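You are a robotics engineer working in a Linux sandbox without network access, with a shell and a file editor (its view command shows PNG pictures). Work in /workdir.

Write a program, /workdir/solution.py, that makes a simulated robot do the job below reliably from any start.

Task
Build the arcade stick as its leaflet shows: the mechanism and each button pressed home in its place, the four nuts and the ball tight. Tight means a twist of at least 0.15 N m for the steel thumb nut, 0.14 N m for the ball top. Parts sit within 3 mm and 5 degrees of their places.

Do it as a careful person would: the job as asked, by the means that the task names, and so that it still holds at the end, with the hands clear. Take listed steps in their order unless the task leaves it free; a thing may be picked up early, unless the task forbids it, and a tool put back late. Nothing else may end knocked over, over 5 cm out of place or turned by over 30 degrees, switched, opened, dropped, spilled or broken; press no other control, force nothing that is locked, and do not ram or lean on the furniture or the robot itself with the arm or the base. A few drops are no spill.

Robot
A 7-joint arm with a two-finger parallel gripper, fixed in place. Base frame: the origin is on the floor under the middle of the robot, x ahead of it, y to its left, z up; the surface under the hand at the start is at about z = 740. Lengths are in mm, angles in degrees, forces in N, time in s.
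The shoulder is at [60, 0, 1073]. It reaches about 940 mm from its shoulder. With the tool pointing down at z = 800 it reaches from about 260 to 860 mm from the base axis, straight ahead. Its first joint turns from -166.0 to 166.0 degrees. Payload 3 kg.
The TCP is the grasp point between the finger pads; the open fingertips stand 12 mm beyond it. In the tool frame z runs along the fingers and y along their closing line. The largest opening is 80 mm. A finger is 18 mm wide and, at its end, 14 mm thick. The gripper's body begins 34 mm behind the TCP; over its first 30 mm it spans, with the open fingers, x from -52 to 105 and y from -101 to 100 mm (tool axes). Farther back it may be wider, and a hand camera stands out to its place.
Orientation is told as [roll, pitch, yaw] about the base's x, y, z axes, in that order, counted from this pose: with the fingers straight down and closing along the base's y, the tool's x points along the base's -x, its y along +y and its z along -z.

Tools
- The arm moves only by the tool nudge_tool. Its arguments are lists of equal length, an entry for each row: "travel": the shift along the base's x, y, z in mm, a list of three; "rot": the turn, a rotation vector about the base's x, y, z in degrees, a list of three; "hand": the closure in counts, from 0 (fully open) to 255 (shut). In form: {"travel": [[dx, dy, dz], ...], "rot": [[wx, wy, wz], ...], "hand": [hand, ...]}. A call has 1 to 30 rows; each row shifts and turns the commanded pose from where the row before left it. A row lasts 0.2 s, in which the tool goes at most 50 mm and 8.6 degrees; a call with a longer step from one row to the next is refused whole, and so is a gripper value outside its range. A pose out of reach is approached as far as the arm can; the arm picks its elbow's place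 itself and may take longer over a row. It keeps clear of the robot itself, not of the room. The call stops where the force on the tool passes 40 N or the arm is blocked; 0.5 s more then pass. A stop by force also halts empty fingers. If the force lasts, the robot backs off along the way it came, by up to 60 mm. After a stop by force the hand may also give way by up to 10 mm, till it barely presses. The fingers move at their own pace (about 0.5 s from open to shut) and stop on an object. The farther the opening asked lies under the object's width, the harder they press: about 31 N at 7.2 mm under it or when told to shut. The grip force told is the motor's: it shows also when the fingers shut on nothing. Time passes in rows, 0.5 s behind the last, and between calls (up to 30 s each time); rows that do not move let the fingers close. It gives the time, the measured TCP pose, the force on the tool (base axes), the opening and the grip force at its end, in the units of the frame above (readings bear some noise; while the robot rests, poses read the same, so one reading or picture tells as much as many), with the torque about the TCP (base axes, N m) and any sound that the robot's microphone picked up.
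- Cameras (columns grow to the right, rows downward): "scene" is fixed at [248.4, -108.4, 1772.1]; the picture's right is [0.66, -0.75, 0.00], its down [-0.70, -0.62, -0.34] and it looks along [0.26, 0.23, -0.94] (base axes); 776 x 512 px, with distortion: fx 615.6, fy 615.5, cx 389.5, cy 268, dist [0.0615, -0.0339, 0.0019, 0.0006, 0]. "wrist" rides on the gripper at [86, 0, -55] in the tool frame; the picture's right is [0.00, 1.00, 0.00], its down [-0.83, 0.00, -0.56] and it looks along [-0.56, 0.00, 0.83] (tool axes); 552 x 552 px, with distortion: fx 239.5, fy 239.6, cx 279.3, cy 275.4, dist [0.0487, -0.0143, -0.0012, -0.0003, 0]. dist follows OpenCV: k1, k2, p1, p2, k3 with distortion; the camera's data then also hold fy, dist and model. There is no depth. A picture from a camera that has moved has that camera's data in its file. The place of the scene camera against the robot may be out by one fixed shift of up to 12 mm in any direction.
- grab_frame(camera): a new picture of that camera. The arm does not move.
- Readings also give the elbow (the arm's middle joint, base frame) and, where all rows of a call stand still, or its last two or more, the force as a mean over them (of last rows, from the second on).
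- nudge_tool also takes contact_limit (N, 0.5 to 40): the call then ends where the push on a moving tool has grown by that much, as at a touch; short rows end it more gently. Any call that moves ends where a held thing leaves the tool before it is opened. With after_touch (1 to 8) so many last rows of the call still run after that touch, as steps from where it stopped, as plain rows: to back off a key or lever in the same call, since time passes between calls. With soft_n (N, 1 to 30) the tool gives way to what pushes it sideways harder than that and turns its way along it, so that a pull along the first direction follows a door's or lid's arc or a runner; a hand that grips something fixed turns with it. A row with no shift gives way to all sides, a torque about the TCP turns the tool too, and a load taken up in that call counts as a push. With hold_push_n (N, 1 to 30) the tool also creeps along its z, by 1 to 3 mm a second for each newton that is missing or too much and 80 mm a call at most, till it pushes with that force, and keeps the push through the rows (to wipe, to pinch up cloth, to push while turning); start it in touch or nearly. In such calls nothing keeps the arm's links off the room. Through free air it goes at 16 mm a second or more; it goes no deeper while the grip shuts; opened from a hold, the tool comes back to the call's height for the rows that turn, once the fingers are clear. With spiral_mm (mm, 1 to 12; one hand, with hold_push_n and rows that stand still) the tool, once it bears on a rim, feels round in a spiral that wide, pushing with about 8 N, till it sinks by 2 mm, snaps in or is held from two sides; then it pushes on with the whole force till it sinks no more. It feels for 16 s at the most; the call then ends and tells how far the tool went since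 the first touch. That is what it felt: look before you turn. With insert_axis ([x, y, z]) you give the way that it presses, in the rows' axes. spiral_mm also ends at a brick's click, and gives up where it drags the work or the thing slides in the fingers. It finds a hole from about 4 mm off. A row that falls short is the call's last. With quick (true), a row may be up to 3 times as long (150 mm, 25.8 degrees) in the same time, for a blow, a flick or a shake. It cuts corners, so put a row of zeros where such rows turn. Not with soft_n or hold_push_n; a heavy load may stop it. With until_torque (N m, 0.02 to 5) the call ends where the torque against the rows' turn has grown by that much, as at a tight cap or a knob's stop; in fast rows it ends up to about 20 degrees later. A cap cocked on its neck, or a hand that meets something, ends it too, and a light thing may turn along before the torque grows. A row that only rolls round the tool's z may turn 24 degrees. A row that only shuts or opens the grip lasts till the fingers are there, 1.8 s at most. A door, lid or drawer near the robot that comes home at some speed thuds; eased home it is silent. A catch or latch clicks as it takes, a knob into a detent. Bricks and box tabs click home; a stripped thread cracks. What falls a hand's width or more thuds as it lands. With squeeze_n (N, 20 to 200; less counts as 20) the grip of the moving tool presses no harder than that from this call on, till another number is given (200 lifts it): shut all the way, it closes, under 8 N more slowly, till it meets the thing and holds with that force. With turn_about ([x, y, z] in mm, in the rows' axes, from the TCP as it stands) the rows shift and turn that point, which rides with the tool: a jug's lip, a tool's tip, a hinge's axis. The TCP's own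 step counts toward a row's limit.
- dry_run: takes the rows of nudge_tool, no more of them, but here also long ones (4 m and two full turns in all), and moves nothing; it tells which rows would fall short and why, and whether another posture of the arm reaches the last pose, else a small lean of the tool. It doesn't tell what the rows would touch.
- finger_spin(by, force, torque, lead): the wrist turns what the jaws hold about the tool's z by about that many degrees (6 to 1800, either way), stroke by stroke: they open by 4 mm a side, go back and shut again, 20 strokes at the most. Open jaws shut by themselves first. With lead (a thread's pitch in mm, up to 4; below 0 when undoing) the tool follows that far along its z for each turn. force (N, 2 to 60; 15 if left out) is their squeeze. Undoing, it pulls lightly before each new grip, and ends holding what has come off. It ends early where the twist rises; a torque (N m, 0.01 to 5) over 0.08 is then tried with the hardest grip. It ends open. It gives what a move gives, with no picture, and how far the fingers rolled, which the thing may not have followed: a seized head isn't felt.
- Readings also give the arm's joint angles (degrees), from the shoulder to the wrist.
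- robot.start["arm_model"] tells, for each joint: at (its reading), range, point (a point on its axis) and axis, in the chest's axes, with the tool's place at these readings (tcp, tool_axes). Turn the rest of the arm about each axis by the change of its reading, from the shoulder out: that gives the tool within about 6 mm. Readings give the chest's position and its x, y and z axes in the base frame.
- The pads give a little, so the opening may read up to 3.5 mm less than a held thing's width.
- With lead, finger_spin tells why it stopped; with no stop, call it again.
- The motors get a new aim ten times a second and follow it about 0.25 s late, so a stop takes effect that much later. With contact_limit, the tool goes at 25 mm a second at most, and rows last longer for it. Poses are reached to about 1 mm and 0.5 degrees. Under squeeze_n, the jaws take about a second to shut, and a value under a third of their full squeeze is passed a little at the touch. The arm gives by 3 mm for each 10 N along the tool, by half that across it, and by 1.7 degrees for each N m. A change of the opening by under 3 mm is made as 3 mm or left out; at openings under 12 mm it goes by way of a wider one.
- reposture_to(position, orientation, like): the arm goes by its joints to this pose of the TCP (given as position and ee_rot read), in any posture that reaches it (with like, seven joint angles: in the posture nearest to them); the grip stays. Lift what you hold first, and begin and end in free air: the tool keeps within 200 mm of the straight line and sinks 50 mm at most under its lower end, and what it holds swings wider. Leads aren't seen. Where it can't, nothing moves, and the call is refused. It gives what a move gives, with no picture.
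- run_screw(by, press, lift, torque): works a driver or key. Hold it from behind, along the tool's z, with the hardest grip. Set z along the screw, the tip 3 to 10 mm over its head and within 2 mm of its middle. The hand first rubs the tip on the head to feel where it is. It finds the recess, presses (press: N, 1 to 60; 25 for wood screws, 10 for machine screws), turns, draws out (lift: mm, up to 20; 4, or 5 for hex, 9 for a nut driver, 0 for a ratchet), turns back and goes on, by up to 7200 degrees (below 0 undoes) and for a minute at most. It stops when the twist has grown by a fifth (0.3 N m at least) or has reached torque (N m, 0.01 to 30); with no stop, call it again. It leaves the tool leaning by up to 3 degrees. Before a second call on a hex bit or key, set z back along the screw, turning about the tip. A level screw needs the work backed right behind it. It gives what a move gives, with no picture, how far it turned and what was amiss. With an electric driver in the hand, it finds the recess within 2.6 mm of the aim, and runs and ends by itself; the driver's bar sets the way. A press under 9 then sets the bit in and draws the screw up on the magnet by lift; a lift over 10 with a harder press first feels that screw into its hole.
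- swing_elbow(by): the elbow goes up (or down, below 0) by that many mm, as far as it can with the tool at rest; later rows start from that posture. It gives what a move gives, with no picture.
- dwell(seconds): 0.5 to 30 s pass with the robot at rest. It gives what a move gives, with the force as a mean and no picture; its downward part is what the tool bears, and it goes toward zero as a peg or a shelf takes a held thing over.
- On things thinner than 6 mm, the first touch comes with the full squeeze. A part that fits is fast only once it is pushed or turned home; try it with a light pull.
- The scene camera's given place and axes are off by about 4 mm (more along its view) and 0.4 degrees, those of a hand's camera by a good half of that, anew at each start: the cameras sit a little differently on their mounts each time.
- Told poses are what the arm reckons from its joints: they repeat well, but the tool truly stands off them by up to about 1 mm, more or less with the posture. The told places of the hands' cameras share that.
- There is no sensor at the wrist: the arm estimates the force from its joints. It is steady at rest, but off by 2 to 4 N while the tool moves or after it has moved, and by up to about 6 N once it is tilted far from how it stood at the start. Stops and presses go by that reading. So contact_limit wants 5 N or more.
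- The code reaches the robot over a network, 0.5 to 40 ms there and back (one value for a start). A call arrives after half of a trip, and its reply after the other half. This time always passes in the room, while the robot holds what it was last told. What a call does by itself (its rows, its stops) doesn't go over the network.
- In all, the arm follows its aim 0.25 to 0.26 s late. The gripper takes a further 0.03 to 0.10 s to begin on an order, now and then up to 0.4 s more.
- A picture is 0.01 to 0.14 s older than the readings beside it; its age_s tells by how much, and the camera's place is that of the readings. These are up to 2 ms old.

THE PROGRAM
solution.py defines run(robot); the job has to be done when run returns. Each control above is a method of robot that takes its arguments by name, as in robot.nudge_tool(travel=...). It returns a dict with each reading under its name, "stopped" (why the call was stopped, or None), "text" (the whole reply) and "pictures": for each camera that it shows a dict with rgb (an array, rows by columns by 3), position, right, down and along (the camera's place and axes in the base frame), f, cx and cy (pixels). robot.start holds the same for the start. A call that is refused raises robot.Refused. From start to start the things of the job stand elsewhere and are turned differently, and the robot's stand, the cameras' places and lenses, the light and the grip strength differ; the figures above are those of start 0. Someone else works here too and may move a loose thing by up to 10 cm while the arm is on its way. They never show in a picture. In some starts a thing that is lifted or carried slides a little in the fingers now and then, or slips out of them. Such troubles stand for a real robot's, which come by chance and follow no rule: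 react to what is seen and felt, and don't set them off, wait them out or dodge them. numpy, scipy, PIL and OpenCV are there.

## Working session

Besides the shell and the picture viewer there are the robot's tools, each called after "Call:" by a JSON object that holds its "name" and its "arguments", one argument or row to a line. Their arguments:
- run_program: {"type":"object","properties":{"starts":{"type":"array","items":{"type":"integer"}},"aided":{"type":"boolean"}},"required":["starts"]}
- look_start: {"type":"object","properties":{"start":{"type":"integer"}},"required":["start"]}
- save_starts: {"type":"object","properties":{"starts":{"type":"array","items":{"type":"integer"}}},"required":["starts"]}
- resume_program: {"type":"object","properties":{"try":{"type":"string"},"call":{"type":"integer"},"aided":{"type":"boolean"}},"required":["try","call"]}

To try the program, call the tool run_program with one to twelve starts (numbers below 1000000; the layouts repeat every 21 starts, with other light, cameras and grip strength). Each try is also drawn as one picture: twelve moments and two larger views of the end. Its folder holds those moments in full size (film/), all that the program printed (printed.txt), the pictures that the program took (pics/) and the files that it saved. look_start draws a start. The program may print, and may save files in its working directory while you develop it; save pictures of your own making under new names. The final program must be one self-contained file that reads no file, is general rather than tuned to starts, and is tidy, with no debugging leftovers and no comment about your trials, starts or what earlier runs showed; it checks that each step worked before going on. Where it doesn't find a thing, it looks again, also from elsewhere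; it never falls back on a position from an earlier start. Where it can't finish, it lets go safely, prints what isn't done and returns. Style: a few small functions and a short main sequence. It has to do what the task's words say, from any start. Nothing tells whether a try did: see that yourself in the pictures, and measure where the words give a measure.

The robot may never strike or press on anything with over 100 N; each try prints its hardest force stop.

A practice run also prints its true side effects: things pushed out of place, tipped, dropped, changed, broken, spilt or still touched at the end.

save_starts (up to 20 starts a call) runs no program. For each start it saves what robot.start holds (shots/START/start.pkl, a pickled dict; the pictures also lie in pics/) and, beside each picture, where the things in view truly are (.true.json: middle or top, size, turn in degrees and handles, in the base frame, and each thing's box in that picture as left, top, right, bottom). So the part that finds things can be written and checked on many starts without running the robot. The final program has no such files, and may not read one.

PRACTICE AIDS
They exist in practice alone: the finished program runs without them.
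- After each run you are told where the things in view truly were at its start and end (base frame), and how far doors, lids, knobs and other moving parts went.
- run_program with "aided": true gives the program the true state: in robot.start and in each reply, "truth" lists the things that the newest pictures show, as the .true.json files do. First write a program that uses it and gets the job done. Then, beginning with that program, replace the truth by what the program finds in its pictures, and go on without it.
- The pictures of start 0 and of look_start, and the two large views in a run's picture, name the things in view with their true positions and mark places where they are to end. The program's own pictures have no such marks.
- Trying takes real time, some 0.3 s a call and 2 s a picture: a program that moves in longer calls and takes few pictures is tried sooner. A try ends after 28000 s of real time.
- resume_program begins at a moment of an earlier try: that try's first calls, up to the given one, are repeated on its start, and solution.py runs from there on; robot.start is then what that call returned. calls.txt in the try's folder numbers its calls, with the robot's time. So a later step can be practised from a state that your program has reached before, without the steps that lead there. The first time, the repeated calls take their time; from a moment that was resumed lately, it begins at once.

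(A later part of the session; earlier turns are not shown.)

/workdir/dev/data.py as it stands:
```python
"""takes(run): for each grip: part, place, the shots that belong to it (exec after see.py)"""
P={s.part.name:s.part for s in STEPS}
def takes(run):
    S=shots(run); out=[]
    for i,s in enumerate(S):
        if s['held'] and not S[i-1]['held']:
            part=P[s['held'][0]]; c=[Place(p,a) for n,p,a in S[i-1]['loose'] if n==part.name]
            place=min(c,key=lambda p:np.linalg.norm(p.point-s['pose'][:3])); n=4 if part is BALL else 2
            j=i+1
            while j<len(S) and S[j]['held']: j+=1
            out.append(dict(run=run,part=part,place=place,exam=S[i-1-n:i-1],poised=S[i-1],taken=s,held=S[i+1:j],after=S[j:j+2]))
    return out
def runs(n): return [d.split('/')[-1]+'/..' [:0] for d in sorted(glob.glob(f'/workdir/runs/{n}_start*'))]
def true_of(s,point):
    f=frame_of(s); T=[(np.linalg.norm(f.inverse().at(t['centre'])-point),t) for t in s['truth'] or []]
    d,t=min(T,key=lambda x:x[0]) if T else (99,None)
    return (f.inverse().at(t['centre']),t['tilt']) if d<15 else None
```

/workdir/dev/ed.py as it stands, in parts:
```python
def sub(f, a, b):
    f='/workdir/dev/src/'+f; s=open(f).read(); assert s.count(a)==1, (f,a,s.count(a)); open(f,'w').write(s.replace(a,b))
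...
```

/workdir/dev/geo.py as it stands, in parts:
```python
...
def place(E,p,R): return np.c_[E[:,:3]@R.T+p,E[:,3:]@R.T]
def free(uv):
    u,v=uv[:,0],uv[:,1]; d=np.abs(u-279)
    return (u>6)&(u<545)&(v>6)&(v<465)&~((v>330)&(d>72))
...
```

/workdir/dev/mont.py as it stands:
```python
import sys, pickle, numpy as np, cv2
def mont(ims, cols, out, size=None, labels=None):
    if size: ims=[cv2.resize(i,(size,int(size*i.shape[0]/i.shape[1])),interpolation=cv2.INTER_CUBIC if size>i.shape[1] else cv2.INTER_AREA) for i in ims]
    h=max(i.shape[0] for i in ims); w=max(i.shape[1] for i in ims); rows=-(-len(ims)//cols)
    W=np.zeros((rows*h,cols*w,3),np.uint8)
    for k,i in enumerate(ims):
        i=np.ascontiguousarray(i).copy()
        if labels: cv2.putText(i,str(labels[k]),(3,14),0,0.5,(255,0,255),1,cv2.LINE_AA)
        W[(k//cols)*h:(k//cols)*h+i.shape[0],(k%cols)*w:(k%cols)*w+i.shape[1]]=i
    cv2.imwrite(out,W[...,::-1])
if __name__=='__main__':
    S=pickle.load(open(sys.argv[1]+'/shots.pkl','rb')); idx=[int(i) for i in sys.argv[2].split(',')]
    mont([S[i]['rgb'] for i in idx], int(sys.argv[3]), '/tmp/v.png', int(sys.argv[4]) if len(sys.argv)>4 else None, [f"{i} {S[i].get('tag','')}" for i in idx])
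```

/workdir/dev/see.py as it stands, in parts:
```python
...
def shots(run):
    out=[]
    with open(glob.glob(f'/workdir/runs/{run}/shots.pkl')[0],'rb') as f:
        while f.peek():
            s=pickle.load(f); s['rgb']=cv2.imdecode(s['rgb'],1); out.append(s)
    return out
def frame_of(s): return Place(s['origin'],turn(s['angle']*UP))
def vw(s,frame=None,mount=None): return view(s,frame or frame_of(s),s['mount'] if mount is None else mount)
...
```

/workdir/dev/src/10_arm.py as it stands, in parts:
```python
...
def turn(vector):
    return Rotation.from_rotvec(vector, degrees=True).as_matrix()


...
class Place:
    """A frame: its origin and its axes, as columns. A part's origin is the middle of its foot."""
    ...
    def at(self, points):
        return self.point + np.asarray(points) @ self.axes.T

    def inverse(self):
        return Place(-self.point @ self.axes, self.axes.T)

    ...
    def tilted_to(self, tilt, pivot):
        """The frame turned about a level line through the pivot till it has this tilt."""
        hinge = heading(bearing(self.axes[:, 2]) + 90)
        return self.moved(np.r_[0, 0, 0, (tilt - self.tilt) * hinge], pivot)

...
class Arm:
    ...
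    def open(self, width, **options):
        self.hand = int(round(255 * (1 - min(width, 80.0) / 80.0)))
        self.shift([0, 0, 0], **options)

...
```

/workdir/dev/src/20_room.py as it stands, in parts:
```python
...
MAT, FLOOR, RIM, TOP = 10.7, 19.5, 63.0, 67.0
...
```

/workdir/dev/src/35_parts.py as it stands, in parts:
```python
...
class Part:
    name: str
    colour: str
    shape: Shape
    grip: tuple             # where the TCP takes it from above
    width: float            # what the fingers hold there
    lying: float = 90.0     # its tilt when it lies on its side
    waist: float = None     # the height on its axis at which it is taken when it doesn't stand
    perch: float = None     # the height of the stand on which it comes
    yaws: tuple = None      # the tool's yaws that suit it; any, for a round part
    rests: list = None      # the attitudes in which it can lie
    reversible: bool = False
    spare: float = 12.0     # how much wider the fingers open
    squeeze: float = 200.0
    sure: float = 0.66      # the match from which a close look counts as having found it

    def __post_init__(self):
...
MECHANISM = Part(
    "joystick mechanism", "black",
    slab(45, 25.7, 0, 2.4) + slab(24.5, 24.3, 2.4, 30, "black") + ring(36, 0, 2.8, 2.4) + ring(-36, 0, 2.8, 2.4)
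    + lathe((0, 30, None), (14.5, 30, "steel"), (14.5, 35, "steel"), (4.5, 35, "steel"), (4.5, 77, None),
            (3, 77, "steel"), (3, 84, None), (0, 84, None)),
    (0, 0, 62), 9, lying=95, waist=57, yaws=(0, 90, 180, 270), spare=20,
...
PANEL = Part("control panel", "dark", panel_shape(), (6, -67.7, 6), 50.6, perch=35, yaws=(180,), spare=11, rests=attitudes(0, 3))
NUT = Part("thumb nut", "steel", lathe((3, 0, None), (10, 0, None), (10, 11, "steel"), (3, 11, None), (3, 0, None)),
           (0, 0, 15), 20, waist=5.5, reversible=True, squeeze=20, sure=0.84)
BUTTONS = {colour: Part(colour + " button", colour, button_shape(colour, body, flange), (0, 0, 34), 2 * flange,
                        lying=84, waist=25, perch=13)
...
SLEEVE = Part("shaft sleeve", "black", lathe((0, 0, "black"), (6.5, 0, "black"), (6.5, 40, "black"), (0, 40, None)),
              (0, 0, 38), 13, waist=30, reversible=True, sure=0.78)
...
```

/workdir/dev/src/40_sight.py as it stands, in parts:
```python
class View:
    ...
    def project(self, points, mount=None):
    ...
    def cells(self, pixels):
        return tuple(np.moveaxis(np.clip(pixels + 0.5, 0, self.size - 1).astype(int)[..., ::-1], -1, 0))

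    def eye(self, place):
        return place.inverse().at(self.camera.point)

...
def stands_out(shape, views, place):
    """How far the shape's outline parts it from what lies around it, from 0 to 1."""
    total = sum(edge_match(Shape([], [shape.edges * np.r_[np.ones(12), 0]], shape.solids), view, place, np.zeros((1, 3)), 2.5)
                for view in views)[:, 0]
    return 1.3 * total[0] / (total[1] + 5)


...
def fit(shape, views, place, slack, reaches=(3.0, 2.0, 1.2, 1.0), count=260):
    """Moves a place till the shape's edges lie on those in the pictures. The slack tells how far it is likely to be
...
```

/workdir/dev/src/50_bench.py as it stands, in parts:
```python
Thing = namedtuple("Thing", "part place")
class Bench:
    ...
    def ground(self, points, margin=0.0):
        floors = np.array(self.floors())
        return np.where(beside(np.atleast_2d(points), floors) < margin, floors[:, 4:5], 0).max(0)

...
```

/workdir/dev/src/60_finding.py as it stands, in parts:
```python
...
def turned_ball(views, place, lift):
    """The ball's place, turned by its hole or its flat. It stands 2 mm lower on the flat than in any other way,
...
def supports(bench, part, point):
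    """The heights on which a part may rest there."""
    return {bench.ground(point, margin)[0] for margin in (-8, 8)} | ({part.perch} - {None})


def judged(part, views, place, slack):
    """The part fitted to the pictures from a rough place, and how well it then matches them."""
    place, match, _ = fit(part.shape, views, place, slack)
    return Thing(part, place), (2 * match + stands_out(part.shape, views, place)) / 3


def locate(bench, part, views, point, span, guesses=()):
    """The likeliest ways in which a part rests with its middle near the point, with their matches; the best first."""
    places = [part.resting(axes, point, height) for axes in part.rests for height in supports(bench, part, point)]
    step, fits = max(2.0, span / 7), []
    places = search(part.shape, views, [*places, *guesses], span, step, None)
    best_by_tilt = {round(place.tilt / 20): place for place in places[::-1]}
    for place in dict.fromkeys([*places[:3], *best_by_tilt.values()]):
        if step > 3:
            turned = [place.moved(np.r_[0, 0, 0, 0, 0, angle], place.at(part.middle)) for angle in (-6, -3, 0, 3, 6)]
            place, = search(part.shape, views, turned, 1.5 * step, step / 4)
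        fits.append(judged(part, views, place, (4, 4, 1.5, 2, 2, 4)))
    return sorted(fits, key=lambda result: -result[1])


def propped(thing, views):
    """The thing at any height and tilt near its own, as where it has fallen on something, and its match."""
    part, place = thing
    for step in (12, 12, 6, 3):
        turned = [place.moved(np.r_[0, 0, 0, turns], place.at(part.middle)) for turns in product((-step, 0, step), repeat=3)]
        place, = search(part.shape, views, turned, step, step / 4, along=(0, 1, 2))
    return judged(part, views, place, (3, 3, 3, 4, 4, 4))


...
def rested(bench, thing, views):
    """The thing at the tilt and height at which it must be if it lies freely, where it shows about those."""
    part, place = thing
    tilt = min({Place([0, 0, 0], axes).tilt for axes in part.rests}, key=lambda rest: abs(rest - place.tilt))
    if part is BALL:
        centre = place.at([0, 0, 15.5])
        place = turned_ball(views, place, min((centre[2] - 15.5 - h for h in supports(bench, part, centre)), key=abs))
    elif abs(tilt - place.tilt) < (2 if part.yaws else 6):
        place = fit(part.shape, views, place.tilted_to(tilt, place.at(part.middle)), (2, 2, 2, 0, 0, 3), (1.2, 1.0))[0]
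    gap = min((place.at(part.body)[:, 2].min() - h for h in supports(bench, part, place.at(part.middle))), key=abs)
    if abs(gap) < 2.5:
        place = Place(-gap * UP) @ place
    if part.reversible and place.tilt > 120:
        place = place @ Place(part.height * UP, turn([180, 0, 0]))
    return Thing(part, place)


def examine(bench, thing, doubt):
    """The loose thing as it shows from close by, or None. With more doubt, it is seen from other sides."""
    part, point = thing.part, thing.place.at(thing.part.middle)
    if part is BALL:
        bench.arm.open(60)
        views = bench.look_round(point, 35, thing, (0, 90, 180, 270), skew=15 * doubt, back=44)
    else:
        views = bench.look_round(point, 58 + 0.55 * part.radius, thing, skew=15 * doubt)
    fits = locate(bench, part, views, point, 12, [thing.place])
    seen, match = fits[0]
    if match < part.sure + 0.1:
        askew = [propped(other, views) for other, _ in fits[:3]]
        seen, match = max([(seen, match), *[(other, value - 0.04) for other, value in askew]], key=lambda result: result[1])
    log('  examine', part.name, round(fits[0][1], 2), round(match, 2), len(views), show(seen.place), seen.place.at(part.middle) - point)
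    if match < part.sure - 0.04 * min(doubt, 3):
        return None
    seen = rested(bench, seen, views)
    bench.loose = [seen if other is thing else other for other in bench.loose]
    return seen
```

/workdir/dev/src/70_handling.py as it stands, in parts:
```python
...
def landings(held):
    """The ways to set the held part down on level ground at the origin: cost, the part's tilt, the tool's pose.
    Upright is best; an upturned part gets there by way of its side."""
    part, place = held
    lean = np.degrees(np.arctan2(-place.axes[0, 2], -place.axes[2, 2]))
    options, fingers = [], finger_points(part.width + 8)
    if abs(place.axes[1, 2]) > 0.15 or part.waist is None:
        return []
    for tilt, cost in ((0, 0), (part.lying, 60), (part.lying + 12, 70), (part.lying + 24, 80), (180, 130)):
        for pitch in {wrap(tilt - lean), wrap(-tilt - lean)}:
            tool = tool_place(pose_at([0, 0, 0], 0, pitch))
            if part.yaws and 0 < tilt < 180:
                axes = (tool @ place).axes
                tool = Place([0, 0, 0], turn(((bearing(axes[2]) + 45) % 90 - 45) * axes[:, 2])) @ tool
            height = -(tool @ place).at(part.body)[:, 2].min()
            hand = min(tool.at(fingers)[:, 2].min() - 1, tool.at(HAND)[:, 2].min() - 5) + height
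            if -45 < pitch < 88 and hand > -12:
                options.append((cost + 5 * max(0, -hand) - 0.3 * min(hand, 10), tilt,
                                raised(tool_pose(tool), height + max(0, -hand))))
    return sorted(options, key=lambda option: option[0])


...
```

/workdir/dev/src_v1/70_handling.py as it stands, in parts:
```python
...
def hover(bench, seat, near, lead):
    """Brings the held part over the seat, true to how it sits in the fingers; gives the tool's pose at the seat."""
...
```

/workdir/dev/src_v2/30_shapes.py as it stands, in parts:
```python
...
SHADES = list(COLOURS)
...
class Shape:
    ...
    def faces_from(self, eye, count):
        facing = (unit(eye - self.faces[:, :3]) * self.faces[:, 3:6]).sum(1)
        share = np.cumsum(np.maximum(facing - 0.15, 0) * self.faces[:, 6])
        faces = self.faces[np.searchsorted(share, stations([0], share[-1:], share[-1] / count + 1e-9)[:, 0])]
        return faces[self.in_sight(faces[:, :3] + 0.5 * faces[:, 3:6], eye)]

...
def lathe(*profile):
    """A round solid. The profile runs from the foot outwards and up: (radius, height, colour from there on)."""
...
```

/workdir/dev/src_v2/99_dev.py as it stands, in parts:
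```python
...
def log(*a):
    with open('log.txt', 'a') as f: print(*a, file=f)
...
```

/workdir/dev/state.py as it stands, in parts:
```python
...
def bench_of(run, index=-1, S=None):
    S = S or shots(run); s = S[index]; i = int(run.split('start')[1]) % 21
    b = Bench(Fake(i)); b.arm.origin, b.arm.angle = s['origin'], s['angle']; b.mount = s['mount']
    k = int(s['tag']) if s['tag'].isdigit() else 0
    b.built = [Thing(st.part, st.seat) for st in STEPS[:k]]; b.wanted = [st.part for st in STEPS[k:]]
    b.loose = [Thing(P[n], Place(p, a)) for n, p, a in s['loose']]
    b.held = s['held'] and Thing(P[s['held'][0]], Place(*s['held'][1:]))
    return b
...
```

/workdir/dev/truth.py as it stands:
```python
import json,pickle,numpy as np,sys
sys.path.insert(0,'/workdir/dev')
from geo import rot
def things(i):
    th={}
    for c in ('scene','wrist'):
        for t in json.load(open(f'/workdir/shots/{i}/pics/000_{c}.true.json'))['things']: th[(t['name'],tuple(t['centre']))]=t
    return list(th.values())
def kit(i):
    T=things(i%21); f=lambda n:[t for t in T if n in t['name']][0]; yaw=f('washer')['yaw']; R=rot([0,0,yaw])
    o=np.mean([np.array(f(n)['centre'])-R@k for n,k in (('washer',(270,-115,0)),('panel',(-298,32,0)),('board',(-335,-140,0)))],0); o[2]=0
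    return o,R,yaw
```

```bash
cd /workdir; cat > /tmp/a.py <<'E'
exec(open('/workdir/dev/see.py').read()); exec(open('/workdir/dev/data.py').read())
S=shots('042_start45')
idx=[i for i,s in enumerate(S) if s['tag']=='6']
ims=[];lab=[]
def crop(s,p,h=22,size=300):
    v=vw(s); c=v.project(np.array(p,float)); r=h*v.focus[0]/abs((np.array(p)-v.camera.point)@v.camera.axes[:,2]); z=size/(2*r)
    return cv2.warpAffine(s['rgb'],np.array([[z,0,z*(r-c[0])],[0,z,z*(r-c[1])]]),(size,size),flags=cv2.INTER_CUBIC)
for i in idx:
    s=S[i]; f=frame_of(s); T=[t for t in s['truth'] if 'nut' in t['name']]
    t=min(T,key=lambda t:np.linalg.norm(f.inverse().at(t['centre'])-s['pose'][:3])) if T else None
    print(i,s['pose'].round(),bool(s['held']),t and (f.inverse().at(t['centre']).round(1),t['tilt'],t['size'],t['foot_top_z']))
    if t and s['pose'][2]<140 and (i<idx[0]+5 or t['tilt']>90): ims.append(crop(s,f.inverse().at(t['centre']))); lab.append(f"{i} T{t['tilt']}")
mont(ims[2:],4,'/tmp/v.png',300,lab[2:])
E
python3 /tmp/a.py
```

```text
65 [-116.   71.  118.    0.   -0.  201.] False (array([-115.6,  -72.1,   72. ]), 0, [20.0, 20.0, 11.0], [807.0, 818.0])
66 [-116.   71.  117.    0.    0.   21.] False (array([-115.6,  -72.1,   72. ]), 0, [20.0, 20.0, 11.0], [807.0, 818.0])
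67 [  83. -110.  101.   -0.   -0.    9.] False (array([116. , -70.3,  72. ]), 0, [20.0, 20.0, 11.0], [807.0, 818.0])
68 [  83. -110.  100.    0.    0.  189.] False (array([116. , -70.3,  72. ]), 0, [20.0, 20.0, 11.0], [807.0, 818.0])
69 [  84. -114.   80.    0.  -12.   90.] False (array([116. , -70.3,  72. ]), 0, [20.0, 20.0, 11.0], [807.0, 818.0])
70 [  62. -145.   48.   -0.  -12.  105.] True (array([  60.4, -139.2,   38. ]), 1, [20.0, 20.0, 11.0], [772.0, 784.0])
71 [  59. -140.   99.    0.   -0.  192.] False (array([  60.4, -139.2,   16. ]), 0, [20.0, 20.0, 11.0], [751.0, 762.0])
72 [  60. -140.   99.    0.    0.   12.] False (array([  60.4, -139.2,   16. ]), 0, [20.0, 20.0, 11.0], [751.0, 762.0])
73 [  61. -140.   45.   -0.   -0.   90.] False (array([  60.4, -139.2,   16. ]), 0, [20.0, 20.0, 11.0], [751.0, 762.0])
74 [-290.  -50.  230.    0.    0.   36.] False (array([-116. ,  -71.3,   72. ]), 0, [20.0, 20.0, 11.0], [807.0, 818.0])
75 [-290.  -50.  230.    0.    0.  216.] False (array([-116. ,  -71.3,   72. ]), 0, [20.0, 20.0, 11.0], [807.0, 818.0])
76 [ -0. -31. 230.  -0.  -1. 195.] False (array([-116. ,  -71.3,   72. ]), 0, [20.0, 20.0, 11.0], [807.0, 818.0])
77 [ -0. -30. 230.   0.   0.  15.] False (array([-116. ,  -71.3,   72. ]), 0, [20.0, 20.0, 11.0], [807.0, 818.0])
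78 [331.   0. 230.   0.   0. -13.] False (array([116. , -70.3,  72. ]), 0, [20.0, 20.0, 11.0], [807.0, 818.0])
79 [330.   0. 229.   0.   0. 167.] False (array([116. , -70.3,  72. ]), 0, [20.0, 20.0, 11.0], [807.0, 818.0])
80 [-116.   71.  118.   -0.    0.  201.] False (array([-116. ,  -71.3,   72. ]), 0, [20.0, 20.0, 11.0], [807.0, 818.0])
81 [-116.   71.  118.   -0.   -0.   21.] False (array([-116. ,  -71.3,   72. ]), 0, [20.0, 20.0, 11.0], [807.0, 818.0])
82 [  18. -132.   99.    0.    0.   16.] False (array([  18.7, -133. ,   16. ]), 180, [20.0, 20.0, 11.0], [751.0, 762.0])
83 [  18. -133.   98.    0.   -0.  196.] False (array([  18.7, -133. ,   16. ]), 180, [20.0, 20.0, 11.0], [751.0, 762.0])
84 [  19. -133.   46.   -0.    0.   90.] False (array([  18.7, -133. ,   16. ]), 180, [20.0, 20.0, 11.0], [751.0, 762.0])
85 [-117.   71.  100.   -0.    0.  150.] True (array([-116.5,   71.5,   88. ]), 179, [20.0, 20.0, 11.0], [822.0, 833.0])
86 [-116.   71.  158.   -0.    0.   21.] False (array([-115.7,   70.8,   72. ]), 180, [20.0, 20.0, 11.0], [807.0, 818.0])
87 [-116.   71.  158.    0.    0.  201.] False (array([-115.7,   70.8,   72. ]), 180, [20.0, 20.0, 11.0], [807.0, 818.0])
```

View /tmp/v.png

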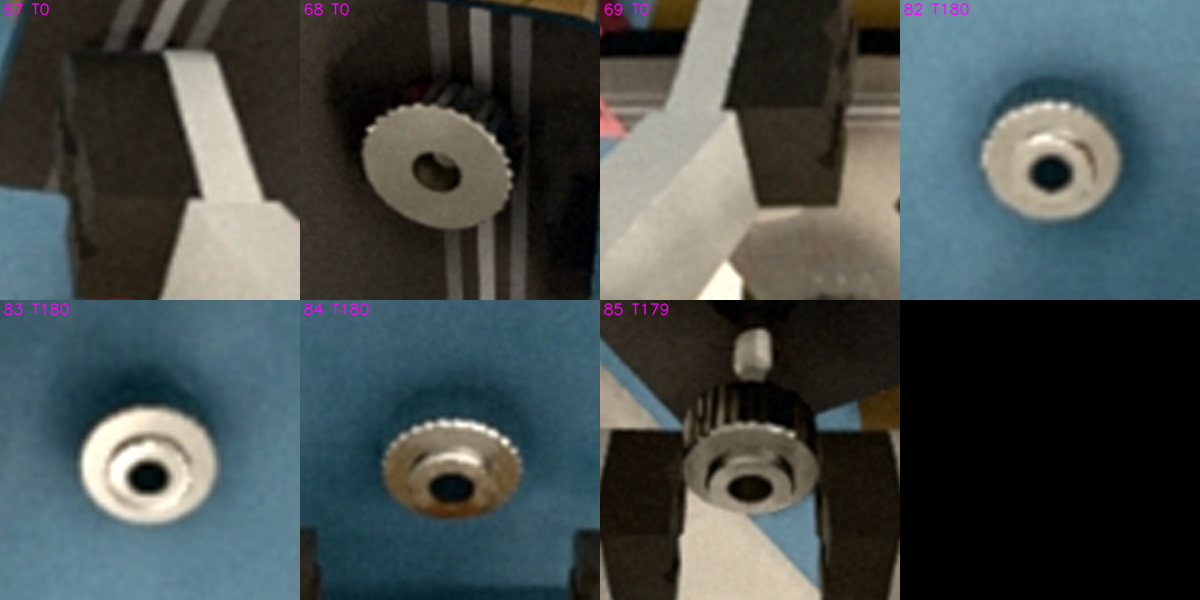

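```bash
cd /workdir; grep -l "take shaft sleeve.*T[89][0-9]" runs/*/log.txt; grep -h "take shaft sleeve" runs/*start{16,37,58}/log.txt | cut -c1-150; python3 - <<'E'
import glob,re
import numpy as np
for d in sorted(glob.glob('/workdir/runs/04[12]_start*/log.txt')):
    steps=re.split(r'^step ',open(d).read(),flags=re.M)[1:]
    out=[]
    for s in steps:
        if 'thumb nut' in s.split('\n')[0]:
            sp=re.findall(r'spin .*?rolled: (\S+) \| strokes: (\d+)(.*)',s); w=[float(x) for x in re.findall(r'wring .* = (\S+)',s)]
            out.append(f"{sum(float(a) for a,_,_ in sp):.0f}/{''.join('R' if 'rose' in c else '-' for _,_,c in sp)} {np.mean(w):.2f}x{len(w)}")
    print(d.split('/')[3],out)
E
```

```text
041_start0 []
041_start11 []
041_start19 []
041_start3 []
041_start6 []
042_start1 ['2097/-R 0.21x4', '2037/-R 0.10x4', '2026/-R 0.12x4', '2041/-R 0.11x4']
042_start11 ['2055/-R 0.14x4', '2025/-R 0.15x4', '2026/-R 0.12x4', '2031/-R 0.14x4']
042_start12 []
042_start41 ['2045/-R 0.09x4', '2036/-R 0.10x4', '2032/-R 0.12x4', '2120/-- 0.16x4']
042_start42 ['2031/-R 0.16x4', '2046/-R 0.15x4', '2080/-- 0.19x4', '2039/-R 0.18x4']
042_start44 ['2056/-R 0.14x4', '2019/-R 0.17x4', '2043/-R 0.13x4', '2040/-R 0.20x4']
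042_start45 ['2033/-R 0.10x4', '2024/-R 0.17x4', '2030/-R 0.14x4', '4280/---- 0.04x12']
042_start46 ['2036/-R 0.10x4', '2048/-R 0.13x4', '2045/-R 0.28x4', '2044/-R 0.10x4']
042_start49 ['2084/-- 0.10x4', '2049/-R 0.13x4', '2039/-R 0.21x4', '2015/-R 0.14x4']
042_start51 ['2071/-R 0.13x4', '2160/-- 0.15x4', '2150/-- 0.16x4', '2032/-R 0.19x4']
042_start57 ['2056/-R 0.14x4', '2044/-R 0.18x4', '2071/-R 0.11x4', '2036/-R 0.18x4']
042_start58 ['2056/-R 0.16x4', '2084/-RR 0.15x8', '2035/-R 0.14x4', '2039/-R 0.17x4']
```

```bash
cd /workdir; cat >> dev/data.py <<'E'
def crop(s,p,h=22,size=300):
    v=vw(s); c=v.project(np.array(p,float)); r=h*v.focus[0]/abs((np.array(p)-v.camera.point)@v.camera.axes[:,2]); z=size/(2*r)
    return cv2.warpAffine(s['rgb'],np.array([[z,0,z*(r-c[0])],[0,z,z*(r-c[1])]]),(size,size),flags=cv2.INTER_CUBIC)
def closest(run,name,n=4,cond=lambda t:True):
    out=[]
    for i,s in enumerate(shots(run)):
        if s['tag']=='kit': continue
        for t in s['truth'] or []:
            if name in t['name'] and cond(t):
                p=frame_of(s).inverse().at(t['centre']); v=vw(s)
                if v.free[v.cells(v.project(p))] or s['held']: out.append((np.linalg.norm(v.camera.point-p),i,s,p,t))
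    return sorted(out,key=lambda x:x[0])[:n]
E
cat > /tmp/a.py <<'E'
exec(open('/workdir/dev/see.py').read()); exec(open('/workdir/dev/data.py').read())
ims=[];lab=[]
for run,name,n in (('042_start58','sleeve',2),('031_start37','sleeve',2),('042_start45','sleeve',4),('042_start46','washer',4)):
    for d,i,s,p,t in closest(run,name,n):
        ims.append(crop(s,p,28)); lab.append(f"{i} T{t['tilt']} d{d:.0f}"); 
    print(t)
mont(ims,4,'/tmp/v.png',300,lab)
E
python3 /tmp/a.py
```

```text
{'name': 'shaft sleeve', 'centre': [754.0, 201.0, 746.0], 'size': [13.0, 13.0, 40.0], 'yaw': 45.0, 'tilt': 90, 'foot_top_z': [739.0, 754.0]}
{'name': 'shaft sleeve', 'centre': [754.0, 201.0, 746.0], 'size': [13.0, 13.0, 40.0], 'yaw': 45.0, 'tilt': 90, 'foot_top_z': [739.0, 754.0]}
{'name': 'shaft sleeve', 'centre': [371.0, 361.0, 771.0], 'size': [13.0, 13.0, 40.0], 'yaw': 111.0, 'tilt': 0, 'foot_top_z': [751.0, 791.0]}
{'name': 'dust washer', 'centre': [580.0, 297.0, 764.0], 'size': [38.0, 38.0, 2.0], 'yaw': -45.0, 'tilt': 0, 'foot_top_z': [763.0, 765.0]}
```

View /tmp/v.png

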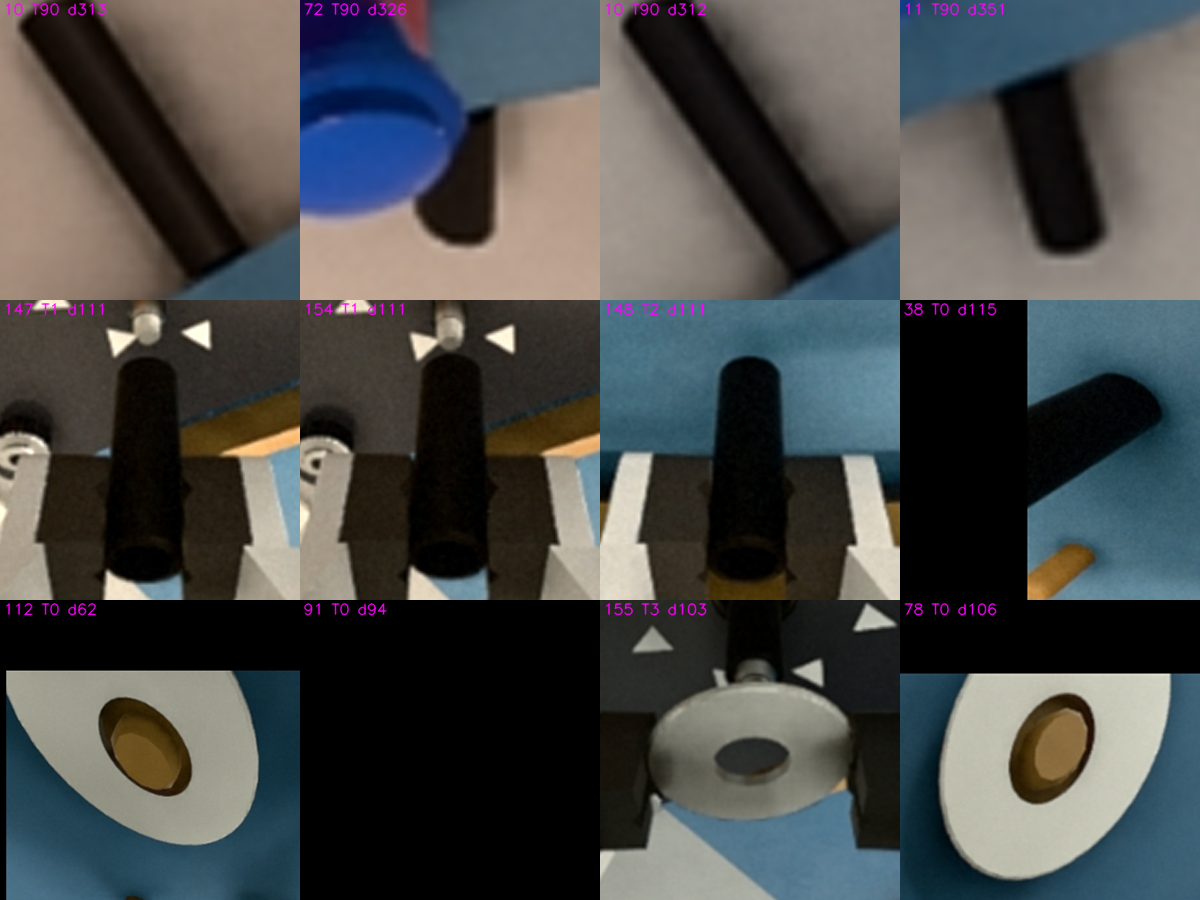

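```bash
cd /workdir; for d in runs/0{25,27,31,37,38,39,41,42}_start*; do [ -f $d/log.txt ] && sed -n '/^step 17/,$p' $d/log.txt | grep -E "lowered|spin|not on its|push" | head -3 | sed 's/fingers rolled/fr/; s/stopped: the twist.*/ROSE/; s/stopped: it has come.*/OFF/' | cut -c1-75 | tr '\n' ';' | sed "s#^#$d #; s/  */ /g" && echo; done | grep lowered | cut -c6-200; grep -B3 -A3 "contact_limit': 30" runs/042_start44/calls.log | cut -c1-170
```

```text
025_start19 lowered 4.3 [ 0.4 -0.1] [1.1, 0.6, 0.2] True; ~ finger_spin ['heard: pop']; spin [-69.3 -3.9 116.8] heard: pop | fr: 1070.0 | strokes: 7 | OFF;
027_start10 lowered 4.1 [-0. 0.] [-0.9, 0.6, -1.9] True; spin 1800 [-69.8 -4. 114.4] fr: 1070.0 | strokes: 7; spin 1800 [-70. -3.8 118. ] fr: 312.0 | strokes: 4 | ROSE;
027_start14 lowered 4.9 [-0.3 0.6] [1.8, 1.3, 1.7] False; spin 1800 [-69.5 -3.7 116.1] fr: 1060.0 | strokes: 7; spin 1800 [-68.7 -4.3 115.7] fr: 364.0 | strokes: 5 | ROSE;
027_start18 lowered 3.9 [ 0.3 -0.2] [1.0, 2.1, 1.9] True; ~ finger_spin ['heard: pop']; spin 1800 [-69.2 -4.3 117.5] heard: pop | fr: 446.0 | strokes: 4 | OFF;
027_start7 lowered 6.0 [-0. -0.3] [0.5, 0.6, 2.2] True; spin 1800 [-70.8 -3.7 115. ] fr: 1070.0 | strokes: 7; spin 1800 [-70.8 -4. 117. ] fr: 312.0 | strokes: 4 | ROSE;
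027_start8 lowered 4.0 [0.7 0.1] [-0.8, 0.4, 2.8] True; spin 1800 [-70.5 -3.7 116.2] fr: 1060.0 | strokes: 7; spin 1800 [-69.9 -3.9 118.6] fr: 364.0 | strokes: 5 | ROSE;
031_start17 lowered 4.5 [-0.3 0.2] [-1.5, 0.0, 2.2] True; spin [-70.3 -3.7 115. ] fr: 1070.0 | strokes: 7; spin [-70.2 -3.4 118.1] fr: 313.0 | strokes: 4 | ROSE;
031_start23 lowered 5.2 [-0.4 0.4] [-1.3, -1.9, 2.2] True; spin [-70.2 -4.3 115.4] fr: 1080.0 | strokes: 7; spin [-69.5 -3.4 118.2] fr: 313.0 | strokes: 4 | ROSE;
031_start26 lowered 4.0 [0.2 0.3] [-0.5, 1.2, 1.1] True; spin [-69.8 -3.8 114.5] fr: 1070.0 | strokes: 7; spin [-69.6 -4.3 116.6] fr: 312.0 | strokes: 4 | ROSE;
031_start27 lowered 4.1 [-0.1 0. ] [1.4, -1.6, -0.8] True; spin [-69.8 -3.6 115.4] fr: 1070.0 | strokes: 7; spin [-69.9 -3.9 118. ] fr: 312.0 | strokes: 4 | ROSE;
031_start30 lowered 5.2 [-0.8 -0.6] [-1.0, -0.6, 1.1] True; spin [-71.8 -3.8 116.6] fr: 1070.0 | strokes: 7; spin [-72.4 -3.6 118. ] fr: 312.0 | strokes: 4 | ROSE;
031_start34 lowered 4.7 [0.1 0.3] [3.0, 2.8, 0.8] True; spin [-70.3 -3.4 116.4] fr: 1090.0 | strokes: 7; spin [-69.9 -4. 117.4] fr: 301.0 | strokes: 4 | ROSE;
042_start1 push [-70.2 -3.6 114.9] [-1.2, -2.8, 22.0] heard: snap; lowered 4.2 [ 0. -0.4] [-0.7, -0.6, 2.7] False; spin [-70.3 -4.2 115.3] fr: 1060.0 | strokes: 7 0.0;
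042_start11 lowered 4.1 [0.1 0.6] [-1.9, -1.6, 3.9] False; spin [-69.2 -4.6 114.9] fr: 1060.0 | strokes: 7 0.1; spin [-69.6 -4.4 117.1] fr: 364.0 | strokes: 5 | ROSE;
042_start41 lowered 5.0 [-0.7 0.1] [-1.9, -0.3, 4.7] False; spin [-70.4 -4.5 115.2] fr: 1060.0 | strokes: 7 0.1; ~ finger_spin ['heard: pop'];
042_start42 lowered 4.2 [-0.1 0.3] [-0.3, -0.2, 2.8] False; spin [-70.4 -3.9 115.1] fr: 1080.0 | strokes: 7 0.0; spin [-70.6 -4.4 116.9] fr: 311.0 | strokes: 4 | ROSE;
042_start44 lowered 5.7 [-0.2 0.8] [-1.2, -0.9, 5.4] False; spin [-70. -4.4 117.8] fr: 0.0 | strokes: 0 | stopped: the jaws are sh; TROUBLE the ball top is not on its thread [-70. -4. 116. -0.2 -
042_start45 lowered 4.2 [ 0.3 -0.1] [2.1, 1.8, 5.0] False; spin [-69.8 -3.8 114.7] fr: 1060.0 | strokes: 7 0.2; spin [-69.8 -3.8 117.3] fr: 364.0 | strokes: 5 | ROSE;
042_start46 lowered 4.5 [-0.3 -0.1] [-1.4, -1.2, 5.4] False; spin [-71.3 -4. 116.2] fr: 1060.0 | strokes: 7 0.0; spin [-70.9 -4. 117.5] fr: 364.0 | strokes: 5 | ROSE;
042_start49 lowered 4.3 [ 0.3 -0. ] [-0.1, -1.5, 1.4] False; ~ finger_spin ['heard: pop']; spin [-69. -3.9 116.4] heard: pop | fr: 456.0 | strokes: 4 | OFF;
042_start57 lowered 3.9 [-0.1 0. ] [1.2, 0.9, 1.7] False; ~ finger_spin ['heard: pop']; spin [-70.1 -4.5 117.8] heard: pop | fr: 285.0 | strokes: 3 | OFF;
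901 1971.6 nudge 1  [-70.3  -4.5 133.6] [-0.2, -0.2, 74.5] w 32.8 F [-0.   1.2 -0.3] M [0.17, 0.02, -0.01] 
902 1972.3 nudge 1  [-69.4  -3.6 133.4] [-0.2, -0.2, 74.5] w 32.8 F [-0.1  0.9 -0.5] M [0.18, -0.01, 0.03] 
903 1973.0 nudge 1  [-70.2  -4.5 133. ] [0.1, 0.3, 74.5] w 32.8 F [ 0.1  1.2 -0.2] M [0.11, 0.04, 0.03] 
904 1975.5 nudge 10 {'contact_limit': 30} [-70.1  -3.3 121.2] [0.1, 0.2, 74.5] w 32.8 F [ 0.9 -1.2  5.4] M [-0.05, 0.01, 0.02] 
905 1976.9 nudge 1 {'squeeze_n': 200} [-70.   -3.5 121.1] [0.1, 0.3, 74.5] w 42.8 F [ 0.1  0.4 -0.5] M [-0.03, -0.04, 0.07] 
906 1978.6 nudge 6  [-70.2  -3.9 154.5] [0.1, 0.2, 74.5] w 42.8 F [ 0.5  0.5 -1.8] M [0.1, -0.02, -0.06] 
907 1979.3 nudge 1 {'squeeze_n': 200} [-70.2  -4.  154.4] [0.1, 0.2, 74.5] w 46.8 F [ 0.4  0.6 -1.7] M [0.11, 0.0, -0.05] 
--
1037 2175.9 nudge 4 {'contact_limit': 15} [-180.4 -130.5   45.3] [-0.1, 0.1, 89.5] w 32.5 F [-0.2  0.8  0.4] M [-0.02, -0.04, -0.06] 
1038 2178.7 nudge 10  [-69.5  -3.5 132.2] [-0.1, -0.3, 74.5] w 32.5 F [-0.2  0.6 -0.3] M [-0.07, 0.06, 0.16] 
1040 2179.5 nudge 1  [-69.8  -4.1 133.1] [0.2, 0.0, 74.5] w 32.5 F [ 0.1  0.2 -0.1] M [0.04, 0.04, 0.06] 
1041 2182.2 nudge 11 {'contact_limit': 30} [-69.5  -5.1 120.3] [0.1, 0.1, 74.5] w 32.5 F [ 2.8 -5.3  6.6] M [-0.05, -0.04, 0.07] 
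1042 2183.6 nudge 1 {'squeeze_n': 200} [-69.5  -5.2 120.3] [0.1, 0.1, 74.6] w 42.5 F [-0.2  0.3 -0.3] M [-0.02, 0.03, 0.1] 
1043 2185.5 nudge 7  [-69.6  -4.3 154.6] [0.1, 0.1, 74.6] w 42.5 F [-0.   1.1 -1. ] M [0.15, 0.0, 0.08] 
1044 2186.2 nudge 1 {'squeeze_n': 200} [-69.6  -4.3 154.6] [0.1, 0.1, 74.5] w 47.5 F [-0.   1.1 -1. ] M [0.15, -0.04, 0.07] 
```

```bash
cd /workdir
cat > /tmp/a.py <<'E'
exec(open('/workdir/dev/see.py').read()); exec(open('/workdir/dev/data.py').read())
def val(v,pts):
    c=v.cells(v.project(pts)); ok=v.free[c]>0
    return np.median(v.image[c][ok].max(1))/200 if ok.sum()>3 else np.nan
for run in runs('042')+runs('031')[:6]:
    S=shots(run); i0=[i for i,s in enumerate(S) if s['tag']=='0'][0]; L=[Thing(P[n],Place(p,a)) for n,p,a in S[i0]['loose']]
    V=[vw(s) for s in S if s['tag']=='survey'][:6]; out=[]
    for part in (MECHANISM,SLEEVE,PANEL):
        t=[t for t in L if t.part is part]
        if not t: continue
        t=t[0]; vs=sorted(V,key=lambda v:np.linalg.norm(v.camera.point-t.place.point))[:4]; r=[]
        for v in vs:
            f=part.shape.faces_from(v.eye(t.place),100); f=f[f[:,7]==SHADES.index(part.colour)]; r.append(val(v,t.place.at(f[:,:3])))
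        out.append(np.array(r)[np.isfinite(r)][:3])
    fl=np.array([(x,y,FLOOR) for x in range(-60,61,20) for y in (-20,15)])
    print(run,*out,np.array([val(v,fl) for v in V[2:4]]))
E
python3 /tmp/a.py 2>&1 | grep -v Warn
```

```text
042_start1 [0.16 0.19 0.23] [0.14 0.06 0.06] [0.51 0.41 0.45] [0.49 0.66]
042_start11 [0.26 0.16 0.34] [0.06 0.05 0.12] [0.36 0.32 0.25] [0.36 0.46]
042_start12 [0.35 0.36 0.09] [0.09 0.15 0.06] [0.42 0.32 0.33] [0.41 0.57]
042_start41 [0.15 0.26] [0.09 0.07 0.11] [0.42 0.32 0.33] [0.36 0.53]
042_start42 [0.13 0.15 0.1 ] [0.05 0.32 0.03] [0.45 0.27 0.31] [0.32 0.54]
042_start44 [0.24 0.15 0.27] [0.06 0.05 0.05] [0.34 0.23 0.26] [0.33 0.51]
042_start45 [0.27 0.15 0.38] [0.06 0.06 0.08] [0.4  0.32 0.31] [0.38 0.52]
042_start46 [0.29 0.21 0.3 ] [0.07 0.06 0.12] [0.38 0.31 0.28] [0.39 0.51]
042_start49 [0.28 0.12 0.47] [0.03 0.03 0.2 ] [0.33 0.24 0.3 ] [0.34 0.48]
042_start51 [0.13 0.31 0.18] [0.12 0.08 0.16] [0.36 0.3  0.28] [0.41 0.52]
042_start57 [0.26 0.29 0.2 ] [0.12 0.26] [0.42 0.36 0.37] [0.4  0.55]
042_start58 [0.34 0.19 0.12] [0.13 0.12 0.64] [0.35 0.3  0.27] [0.43 0.5 ]
031_start1 [0.16 0.18 0.22] [0.15 0.07 0.06] [0.52 0.4  0.43] [0.48 0.65]
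031_start11 [0.25 0.16 0.44] [0.06 0.05 0.11] [0.34 0.33 0.25] [0.37 0.45]
031_start12 [0.36 0.2  0.1 ] [0.09 0.07 0.05] [0.44 0.32 0.33] [0.41 0.57]
031_start17 [0.17 0.16 0.15] [0.04 0.04 0.6 ] [0.43 0.27 0.31] [0.33 0.55]
031_start23 [0.23 0.32 0.27] [0.11 0.08 0.07] [0.45 0.4  0.41] [0.45 0.59]
031_start24 [0.28 0.14 0.44] [0.09 0.09 0.09] [0.42 0.36 0.32] [0.39 0.54]
```

```bash
cd /workdir; cat > /tmp/b.py <<'E'
exec(open('/workdir/dev/see.py').read()); exec(open('/workdir/dev/data.py').read())
S=shots('042_start45'); V=[vw(S[i]) for i in (82,83,84)]; W=[vw(S[i]) for i in (71,72)]
inv=Place([18.3,-133,21.7],turn([180,0,0])); up=Place([60.4,-139.6,10.7])
for r in (5,5.5,6,6.5):
  for h in (2,2.5,3,3.5):
    sh=lathe((3,0,'steel'),(r,0,None),(r,h,'steel'),(10,h,None),(10,11,'steel'),(3,11,None),(3,0,None))
    p,m,_=fit(sh,V,inv,(2,2,1.5,1,1,0)); p2,m2,_=fit(sh,W,Place([60.4,-139.6,21.7],turn([180,0,0])),(2,2,1.5,1,1,0))
    print(r,h,round(m,3),p.point,'| on upright',round(m2,3),p2.point)
print(fit(sh,W,up,(2,2,1.5,1,1,0))[1],fit(sh,V,Place([18.3,-133,10.7]),(2,2,1.5,1,1,0))[1])
E
python3 /tmp/b.py
```

```text
5 2 0.781 [  18.37 -132.84   21.99] | on upright 0.749 [  60.3  -139.56   23.6 ]
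5 2.5 0.799 [  18.38 -132.87   22.55] | on upright 0.759 [  60.27 -139.59   24.5 ]
5 3 0.807 [  18.39 -132.85   22.91] | on upright 0.749 [  60.31 -139.61   25.04]
5 3.5 0.806 [  18.4  -132.83   23.23] | on upright 0.743 [  60.33 -139.65   25.57]
5.5 2 0.79 [  18.43 -132.95   22.18] | on upright 0.742 [  60.32 -139.58   23.57]
5.5 2.5 0.821 [  18.41 -132.88   22.66] | on upright 0.751 [  60.27 -139.57   24.42]
5.5 3 0.823 [  18.42 -132.83   22.91] | on upright 0.741 [  60.26 -139.58   24.98]
5.5 3.5 0.818 [  18.42 -132.81   23.15] | on upright 0.733 [  60.35 -139.61   25.5 ]
6 2 0.799 [  18.37 -132.89   22.25] | on upright 0.74 [  60.3  -139.57   23.67]
6 2.5 0.82 [  18.37 -132.85   22.65] | on upright 0.746 [  60.24 -139.55   24.32]
6 3 0.83 [  18.37 -132.83   22.94] | on upright 0.73 [  60.21 -139.58   24.88]
6 3.5 0.823 [  18.37 -132.83   23.25] | on upright 0.71 [  60.49 -139.55   25.14]
6.5 2 0.789 [  18.3  -132.84   22.48] | on upright 0.735 [  60.34 -139.53   23.54]
6.5 2.5 0.807 [  18.29 -132.83   22.72] | on upright 0.74 [  60.17 -139.53   24.15]
6.5 3 0.809 [  18.34 -132.89   23.02] | on upright 0.728 [  60.23 -139.54   24.67]
6.5 3.5 0.812 [  18.33 -132.89   23.34] | on upright 0.656 [  61.14 -139.31   23.74]
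0.9244701430695412 0.7714126724953116
```

```bash
cd /workdir; cp -r dev/src dev/src_v3; cat > /tmp/e.py <<'E'
exec(open('/workdir/dev/ed.py').read())
sub('35_parts.py','''NUT = Part("thumb nut", "steel", lathe((3, 0, None), (10, 0, None), (10, 11, "steel"), (3, 11, None), (3, 0, None)),
           (0, 0, 15), 20, waist=5.5, reversible=True, squeeze=20, sure=0.84)''',
'''NUT = Part("thumb nut", "steel",
           lathe((3, 0, "steel"), (6, 0, None), (6, 3, "steel"), (10, 3, None), (10, 11, "steel"), (3, 11, None), (3, 0, None)),
           (0, 0, 15), 20, waist=7, leeway=30, squeeze=20, sure=0.82)''')
sub('35_parts.py','''    perch: float = None ''','''    leeway: float = 0.0     # the tilt from which it still falls upright
    perch: float = None ''')
sub('70_handling.py','for tilt, cost in ((0, 0), (part.lying, 60),','for tilt, cost in ((0, 0), (part.leeway, 15), (part.lying, 60),')
sub('60_finding.py','''def judged(part, views, place, slack):
    """The part fitted to the pictures from a rough place, and how well it then matches them."""
    place, match, _ = fit(part.shape, views, place, slack)
    return Thing(part, place), (2 * match + stands_out(part.shape, views, place)) / 3
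''','''def hover(bench, part, place):
    """How far the part's lowest point is over the nearest height on which it may rest; below 0 where it is under it."""
    lowest = place.at(part.body)[:, 2].min()
    return min((lowest - height for height in supports(bench, part, place.at(part.middle))), key=abs)


def judged(bench, part, views, place, slack):
    """The part fitted to the pictures from a rough place, and how well it then matches them and the ground."""
    place, match, _ = fit(part.shape, views, place, slack)
    unlikely = 0.04 * np.clip(abs(hover(bench, part, place) - 0.5) - 1, 0, 1.5)
    return Thing(part, place), (2 * match + stands_out(part.shape, views, place)) / 3 - unlikely
''')
sub('60_finding.py','fits.append(judged(part,','fits.append(judged(bench, part,')
sub('60_finding.py','def propped(thing, views):','def propped(bench, thing, views):')
sub('60_finding.py','''    return judged(part, views, place, (3, 3, 3, 4, 4, 4))
''','''    thing, match = judged(bench, part, views, place, (3, 3, 3, 4, 4, 4))
    return thing, match - 0.04      # with so much freedom, anything matches a little better
''')
sub('60_finding.py','''        askew = [propped(other, views) for other, _ in fits[:3]]
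        seen, match = max([(seen, match), *[(other, value - 0.04) for other, value in askew]], key=lambda result: result[1])
''','''        seen, match = max([fits[0], *[propped(bench, other, views) for other, _ in fits[:3]]], key=lambda result: result[1])
''')
sub('60_finding.py','''        centre = place.at([0, 0, 15.5])
        place = turned_ball(views, place, min((centre[2] - 15.5 - h for h in supports(bench, part, centre)), key=abs))
''','''        place = turned_ball(views, place, hover(bench, part, place.tilted_to(0, place.at([0, 0, 15.5]))))
''')
sub('60_finding.py','''    gap = min((place.at(part.body)[:, 2].min() - h for h in supports(bench, part, place.at(part.middle))), key=abs)
''','''    gap = hover(bench, part, place)
''')
E
python3 /tmp/e.py; cat > /tmp/a.py <<'E'
exec(open('/workdir/dev/see.py').read()); exec(open('/workdir/dev/data.py').read()); exec(open('/workdir/dev/state.py').read())
rows=[]
for run in sys.argv[1:]:
    S=shots(run)
    for t in takes(run):
        if t['part'] is not NUT: continue
        i=[k for k,s in enumerate(S) if s['call']==t['exam'][0]['call']][0]; b=bench_of(run,i,S); V=[vw(s) for s in t['exam']]
        tr=true_of(t['exam'][1],t['place'].at([0,0,5.5]))
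        F=locate(b,NUT,V,t['place'].at([0,0,10]),12)
        best=lambda c:max([(m,hover(b,NUT,x.place)) for x,m in F if c(x.place.tilt)],default=(0,0))
        print(run,tr and tr[1],'up %.2f %.1f'%best(lambda a:a<30),'inv %.2f %.1f'%best(lambda a:a>150),'lying %.2f %.1f'%best(lambda a:30<a<150))
E
nproc; (python3 /tmp/a.py 042_start{1,11,41,42,44} > /tmp/o1 & python3 /tmp/a.py 042_start{45,46,49,51,57,58} > /tmp/o2; wait); cat /tmp/o1 /tmp/o2
```

```text
2
042_start1 0 up 0.93 1.3 inv 0.74 0.2 lying 0.69 1.9
042_start1 0 up 0.92 1.3 inv 0.71 3.4 lying 0.65 0.0
042_start1 0 up 0.95 1.4 inv 0.73 3.4 lying 0.72 1.6
042_start1 0 up 0.92 0.9 inv 0.72 0.3 lying 0.75 0.7
042_start1 0 up 0.93 1.2 inv 0.73 3.5 lying 0.78 0.9
042_start1 0 up 0.94 0.7 inv 0.74 -0.1 lying 0.75 0.6
042_start11 0 up 0.92 0.6 inv 0.75 2.2 lying 0.73 0.9
042_start11 0 up 0.93 0.8 inv 0.74 -0.4 lying 0.72 0.6
042_start11 0 up 0.95 0.6 inv 0.75 3.1 lying 0.79 0.7
042_start11 0 up 0.93 0.5 inv 0.76 2.4 lying 0.77 0.4
042_start11 0 up 0.94 1.5 inv 0.76 1.7 lying 0.45 -1.1
042_start41 0 up 0.85 0.3 inv 0.71 1.9 lying 0.72 0.2
042_start41 0 up 0.92 0.1 inv 0.75 2.6 lying 0.78 -0.2
042_start41 None up 0.00 0.0 inv 0.00 0.0 lying 0.00 0.0
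042_start41 0 up 0.89 0.8 inv 0.74 2.7 lying 0.76 0.6
042_start41 0 up 0.89 0.6 inv 0.74 2.2 lying 0.76 0.3
042_start42 0 up 0.91 -0.6 inv 0.80 -0.4 lying 0.41 0.1
042_start42 0 up 0.88 1.6 inv 0.70 -0.6 lying 0.61 -1.0
042_start42 0 up 0.93 1.1 inv 0.74 3.2 lying 0.74 1.3
042_start42 0 up 0.93 1.0 inv 0.74 2.9 lying 0.78 0.7
042_start44 0 up 0.89 1.0 inv 0.73 -0.8 lying 0.62 0.1
042_start44 0 up 0.93 0.9 inv 0.73 3.3 lying 0.44 -1.7
042_start44 0 up 0.90 0.9 inv 0.72 3.0 lying 0.74 1.3
042_start44 0 up 0.91 0.5 inv 0.72 3.1 lying 0.73 0.7
042_start44 0 up 0.72 0.5 inv 0.66 2.6 lying 0.58 0.8
042_start44 0 up 0.92 0.9 inv 0.72 3.2 lying 0.72 0.8
042_start45 0 up 0.90 -0.4 inv 0.79 0.1 lying 0.57 -0.4
042_start45 0 up 0.91 1.1 inv 0.66 -1.8 lying 0.63 0.7
042_start45 0 up 0.87 0.9 inv 0.69 -0.1 lying 0.71 -0.8
042_start45 0 up 0.10 0.0 inv 0.07 0.0 lying 0.19 0.0
042_start45 0 up 0.95 0.9 inv 0.75 3.1 lying 0.77 -0.0
042_start45 180 up 0.85 -1.7 inv 0.92 1.0 lying 0.76 -1.8
042_start46 0 up 0.85 -0.3 inv 0.77 -0.4 lying 0.56 -0.3
042_start46 0 up 0.94 1.1 inv 0.75 3.1 lying 0.80 0.9
042_start46 0 up 0.87 1.2 inv 0.71 -0.6 lying 0.62 1.6
042_start46 0 up 0.92 0.9 inv 0.74 2.3 lying 0.75 1.3
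042_start46 0 up 0.92 1.0 inv 0.73 2.8 lying 0.77 1.1
042_start46 0 up 0.92 0.8 inv 0.75 2.1 lying 0.47 -0.9
042_start49 0 up 0.92 1.1 inv 0.76 -0.3 lying 0.66 3.2
042_start49 0 up 0.91 0.6 inv 0.73 -0.9 lying 0.67 -0.1
042_start49 0 up 0.81 0.0 inv 0.73 0.2 lying 0.53 0.3
042_start49 0 up 0.93 0.7 inv 0.73 3.1 lying 0.76 0.4
042_start49 0 up 0.92 0.8 inv 0.73 2.8 lying 0.75 0.3
042_start51 0 up 0.91 0.7 inv 0.74 -0.3 lying 0.71 -0.6
042_start51 0 up 0.92 0.9 inv 0.75 2.4 lying 0.78 0.3
042_start51 0 up 0.94 0.8 inv 0.76 2.7 lying 0.78 0.8
042_start51 None up 0.22 -0.2 inv 0.22 -0.4 lying 0.35 0.5
042_start51 0 up 0.92 0.7 inv 0.77 2.3 lying 0.77 1.2
042_start57 0 up 0.89 1.1 inv 0.71 -0.4 lying 0.79 1.2
042_start57 0 up 0.92 0.3 inv 0.75 2.6 lying 0.77 0.0
042_start57 0 up 0.92 1.2 inv 0.72 3.0 lying 0.76 1.7
042_start57 0 up 0.95 0.9 inv 0.81 2.2 lying 0.78 1.8
042_start57 0 up 0.92 0.9 inv 0.73 3.1 lying 0.76 0.8
042_start58 0 up 0.90 0.6 inv 0.73 -1.0 lying 0.72 0.8
042_start58 0 up 0.92 0.9 inv 0.73 2.7 lying 0.76 0.3
042_start58 0 up 0.92 1.0 inv 0.75 2.1 lying 0.76 1.4
042_start58 0 up 0.93 0.6 inv 0.77 2.1 lying 0.79 0.5
```

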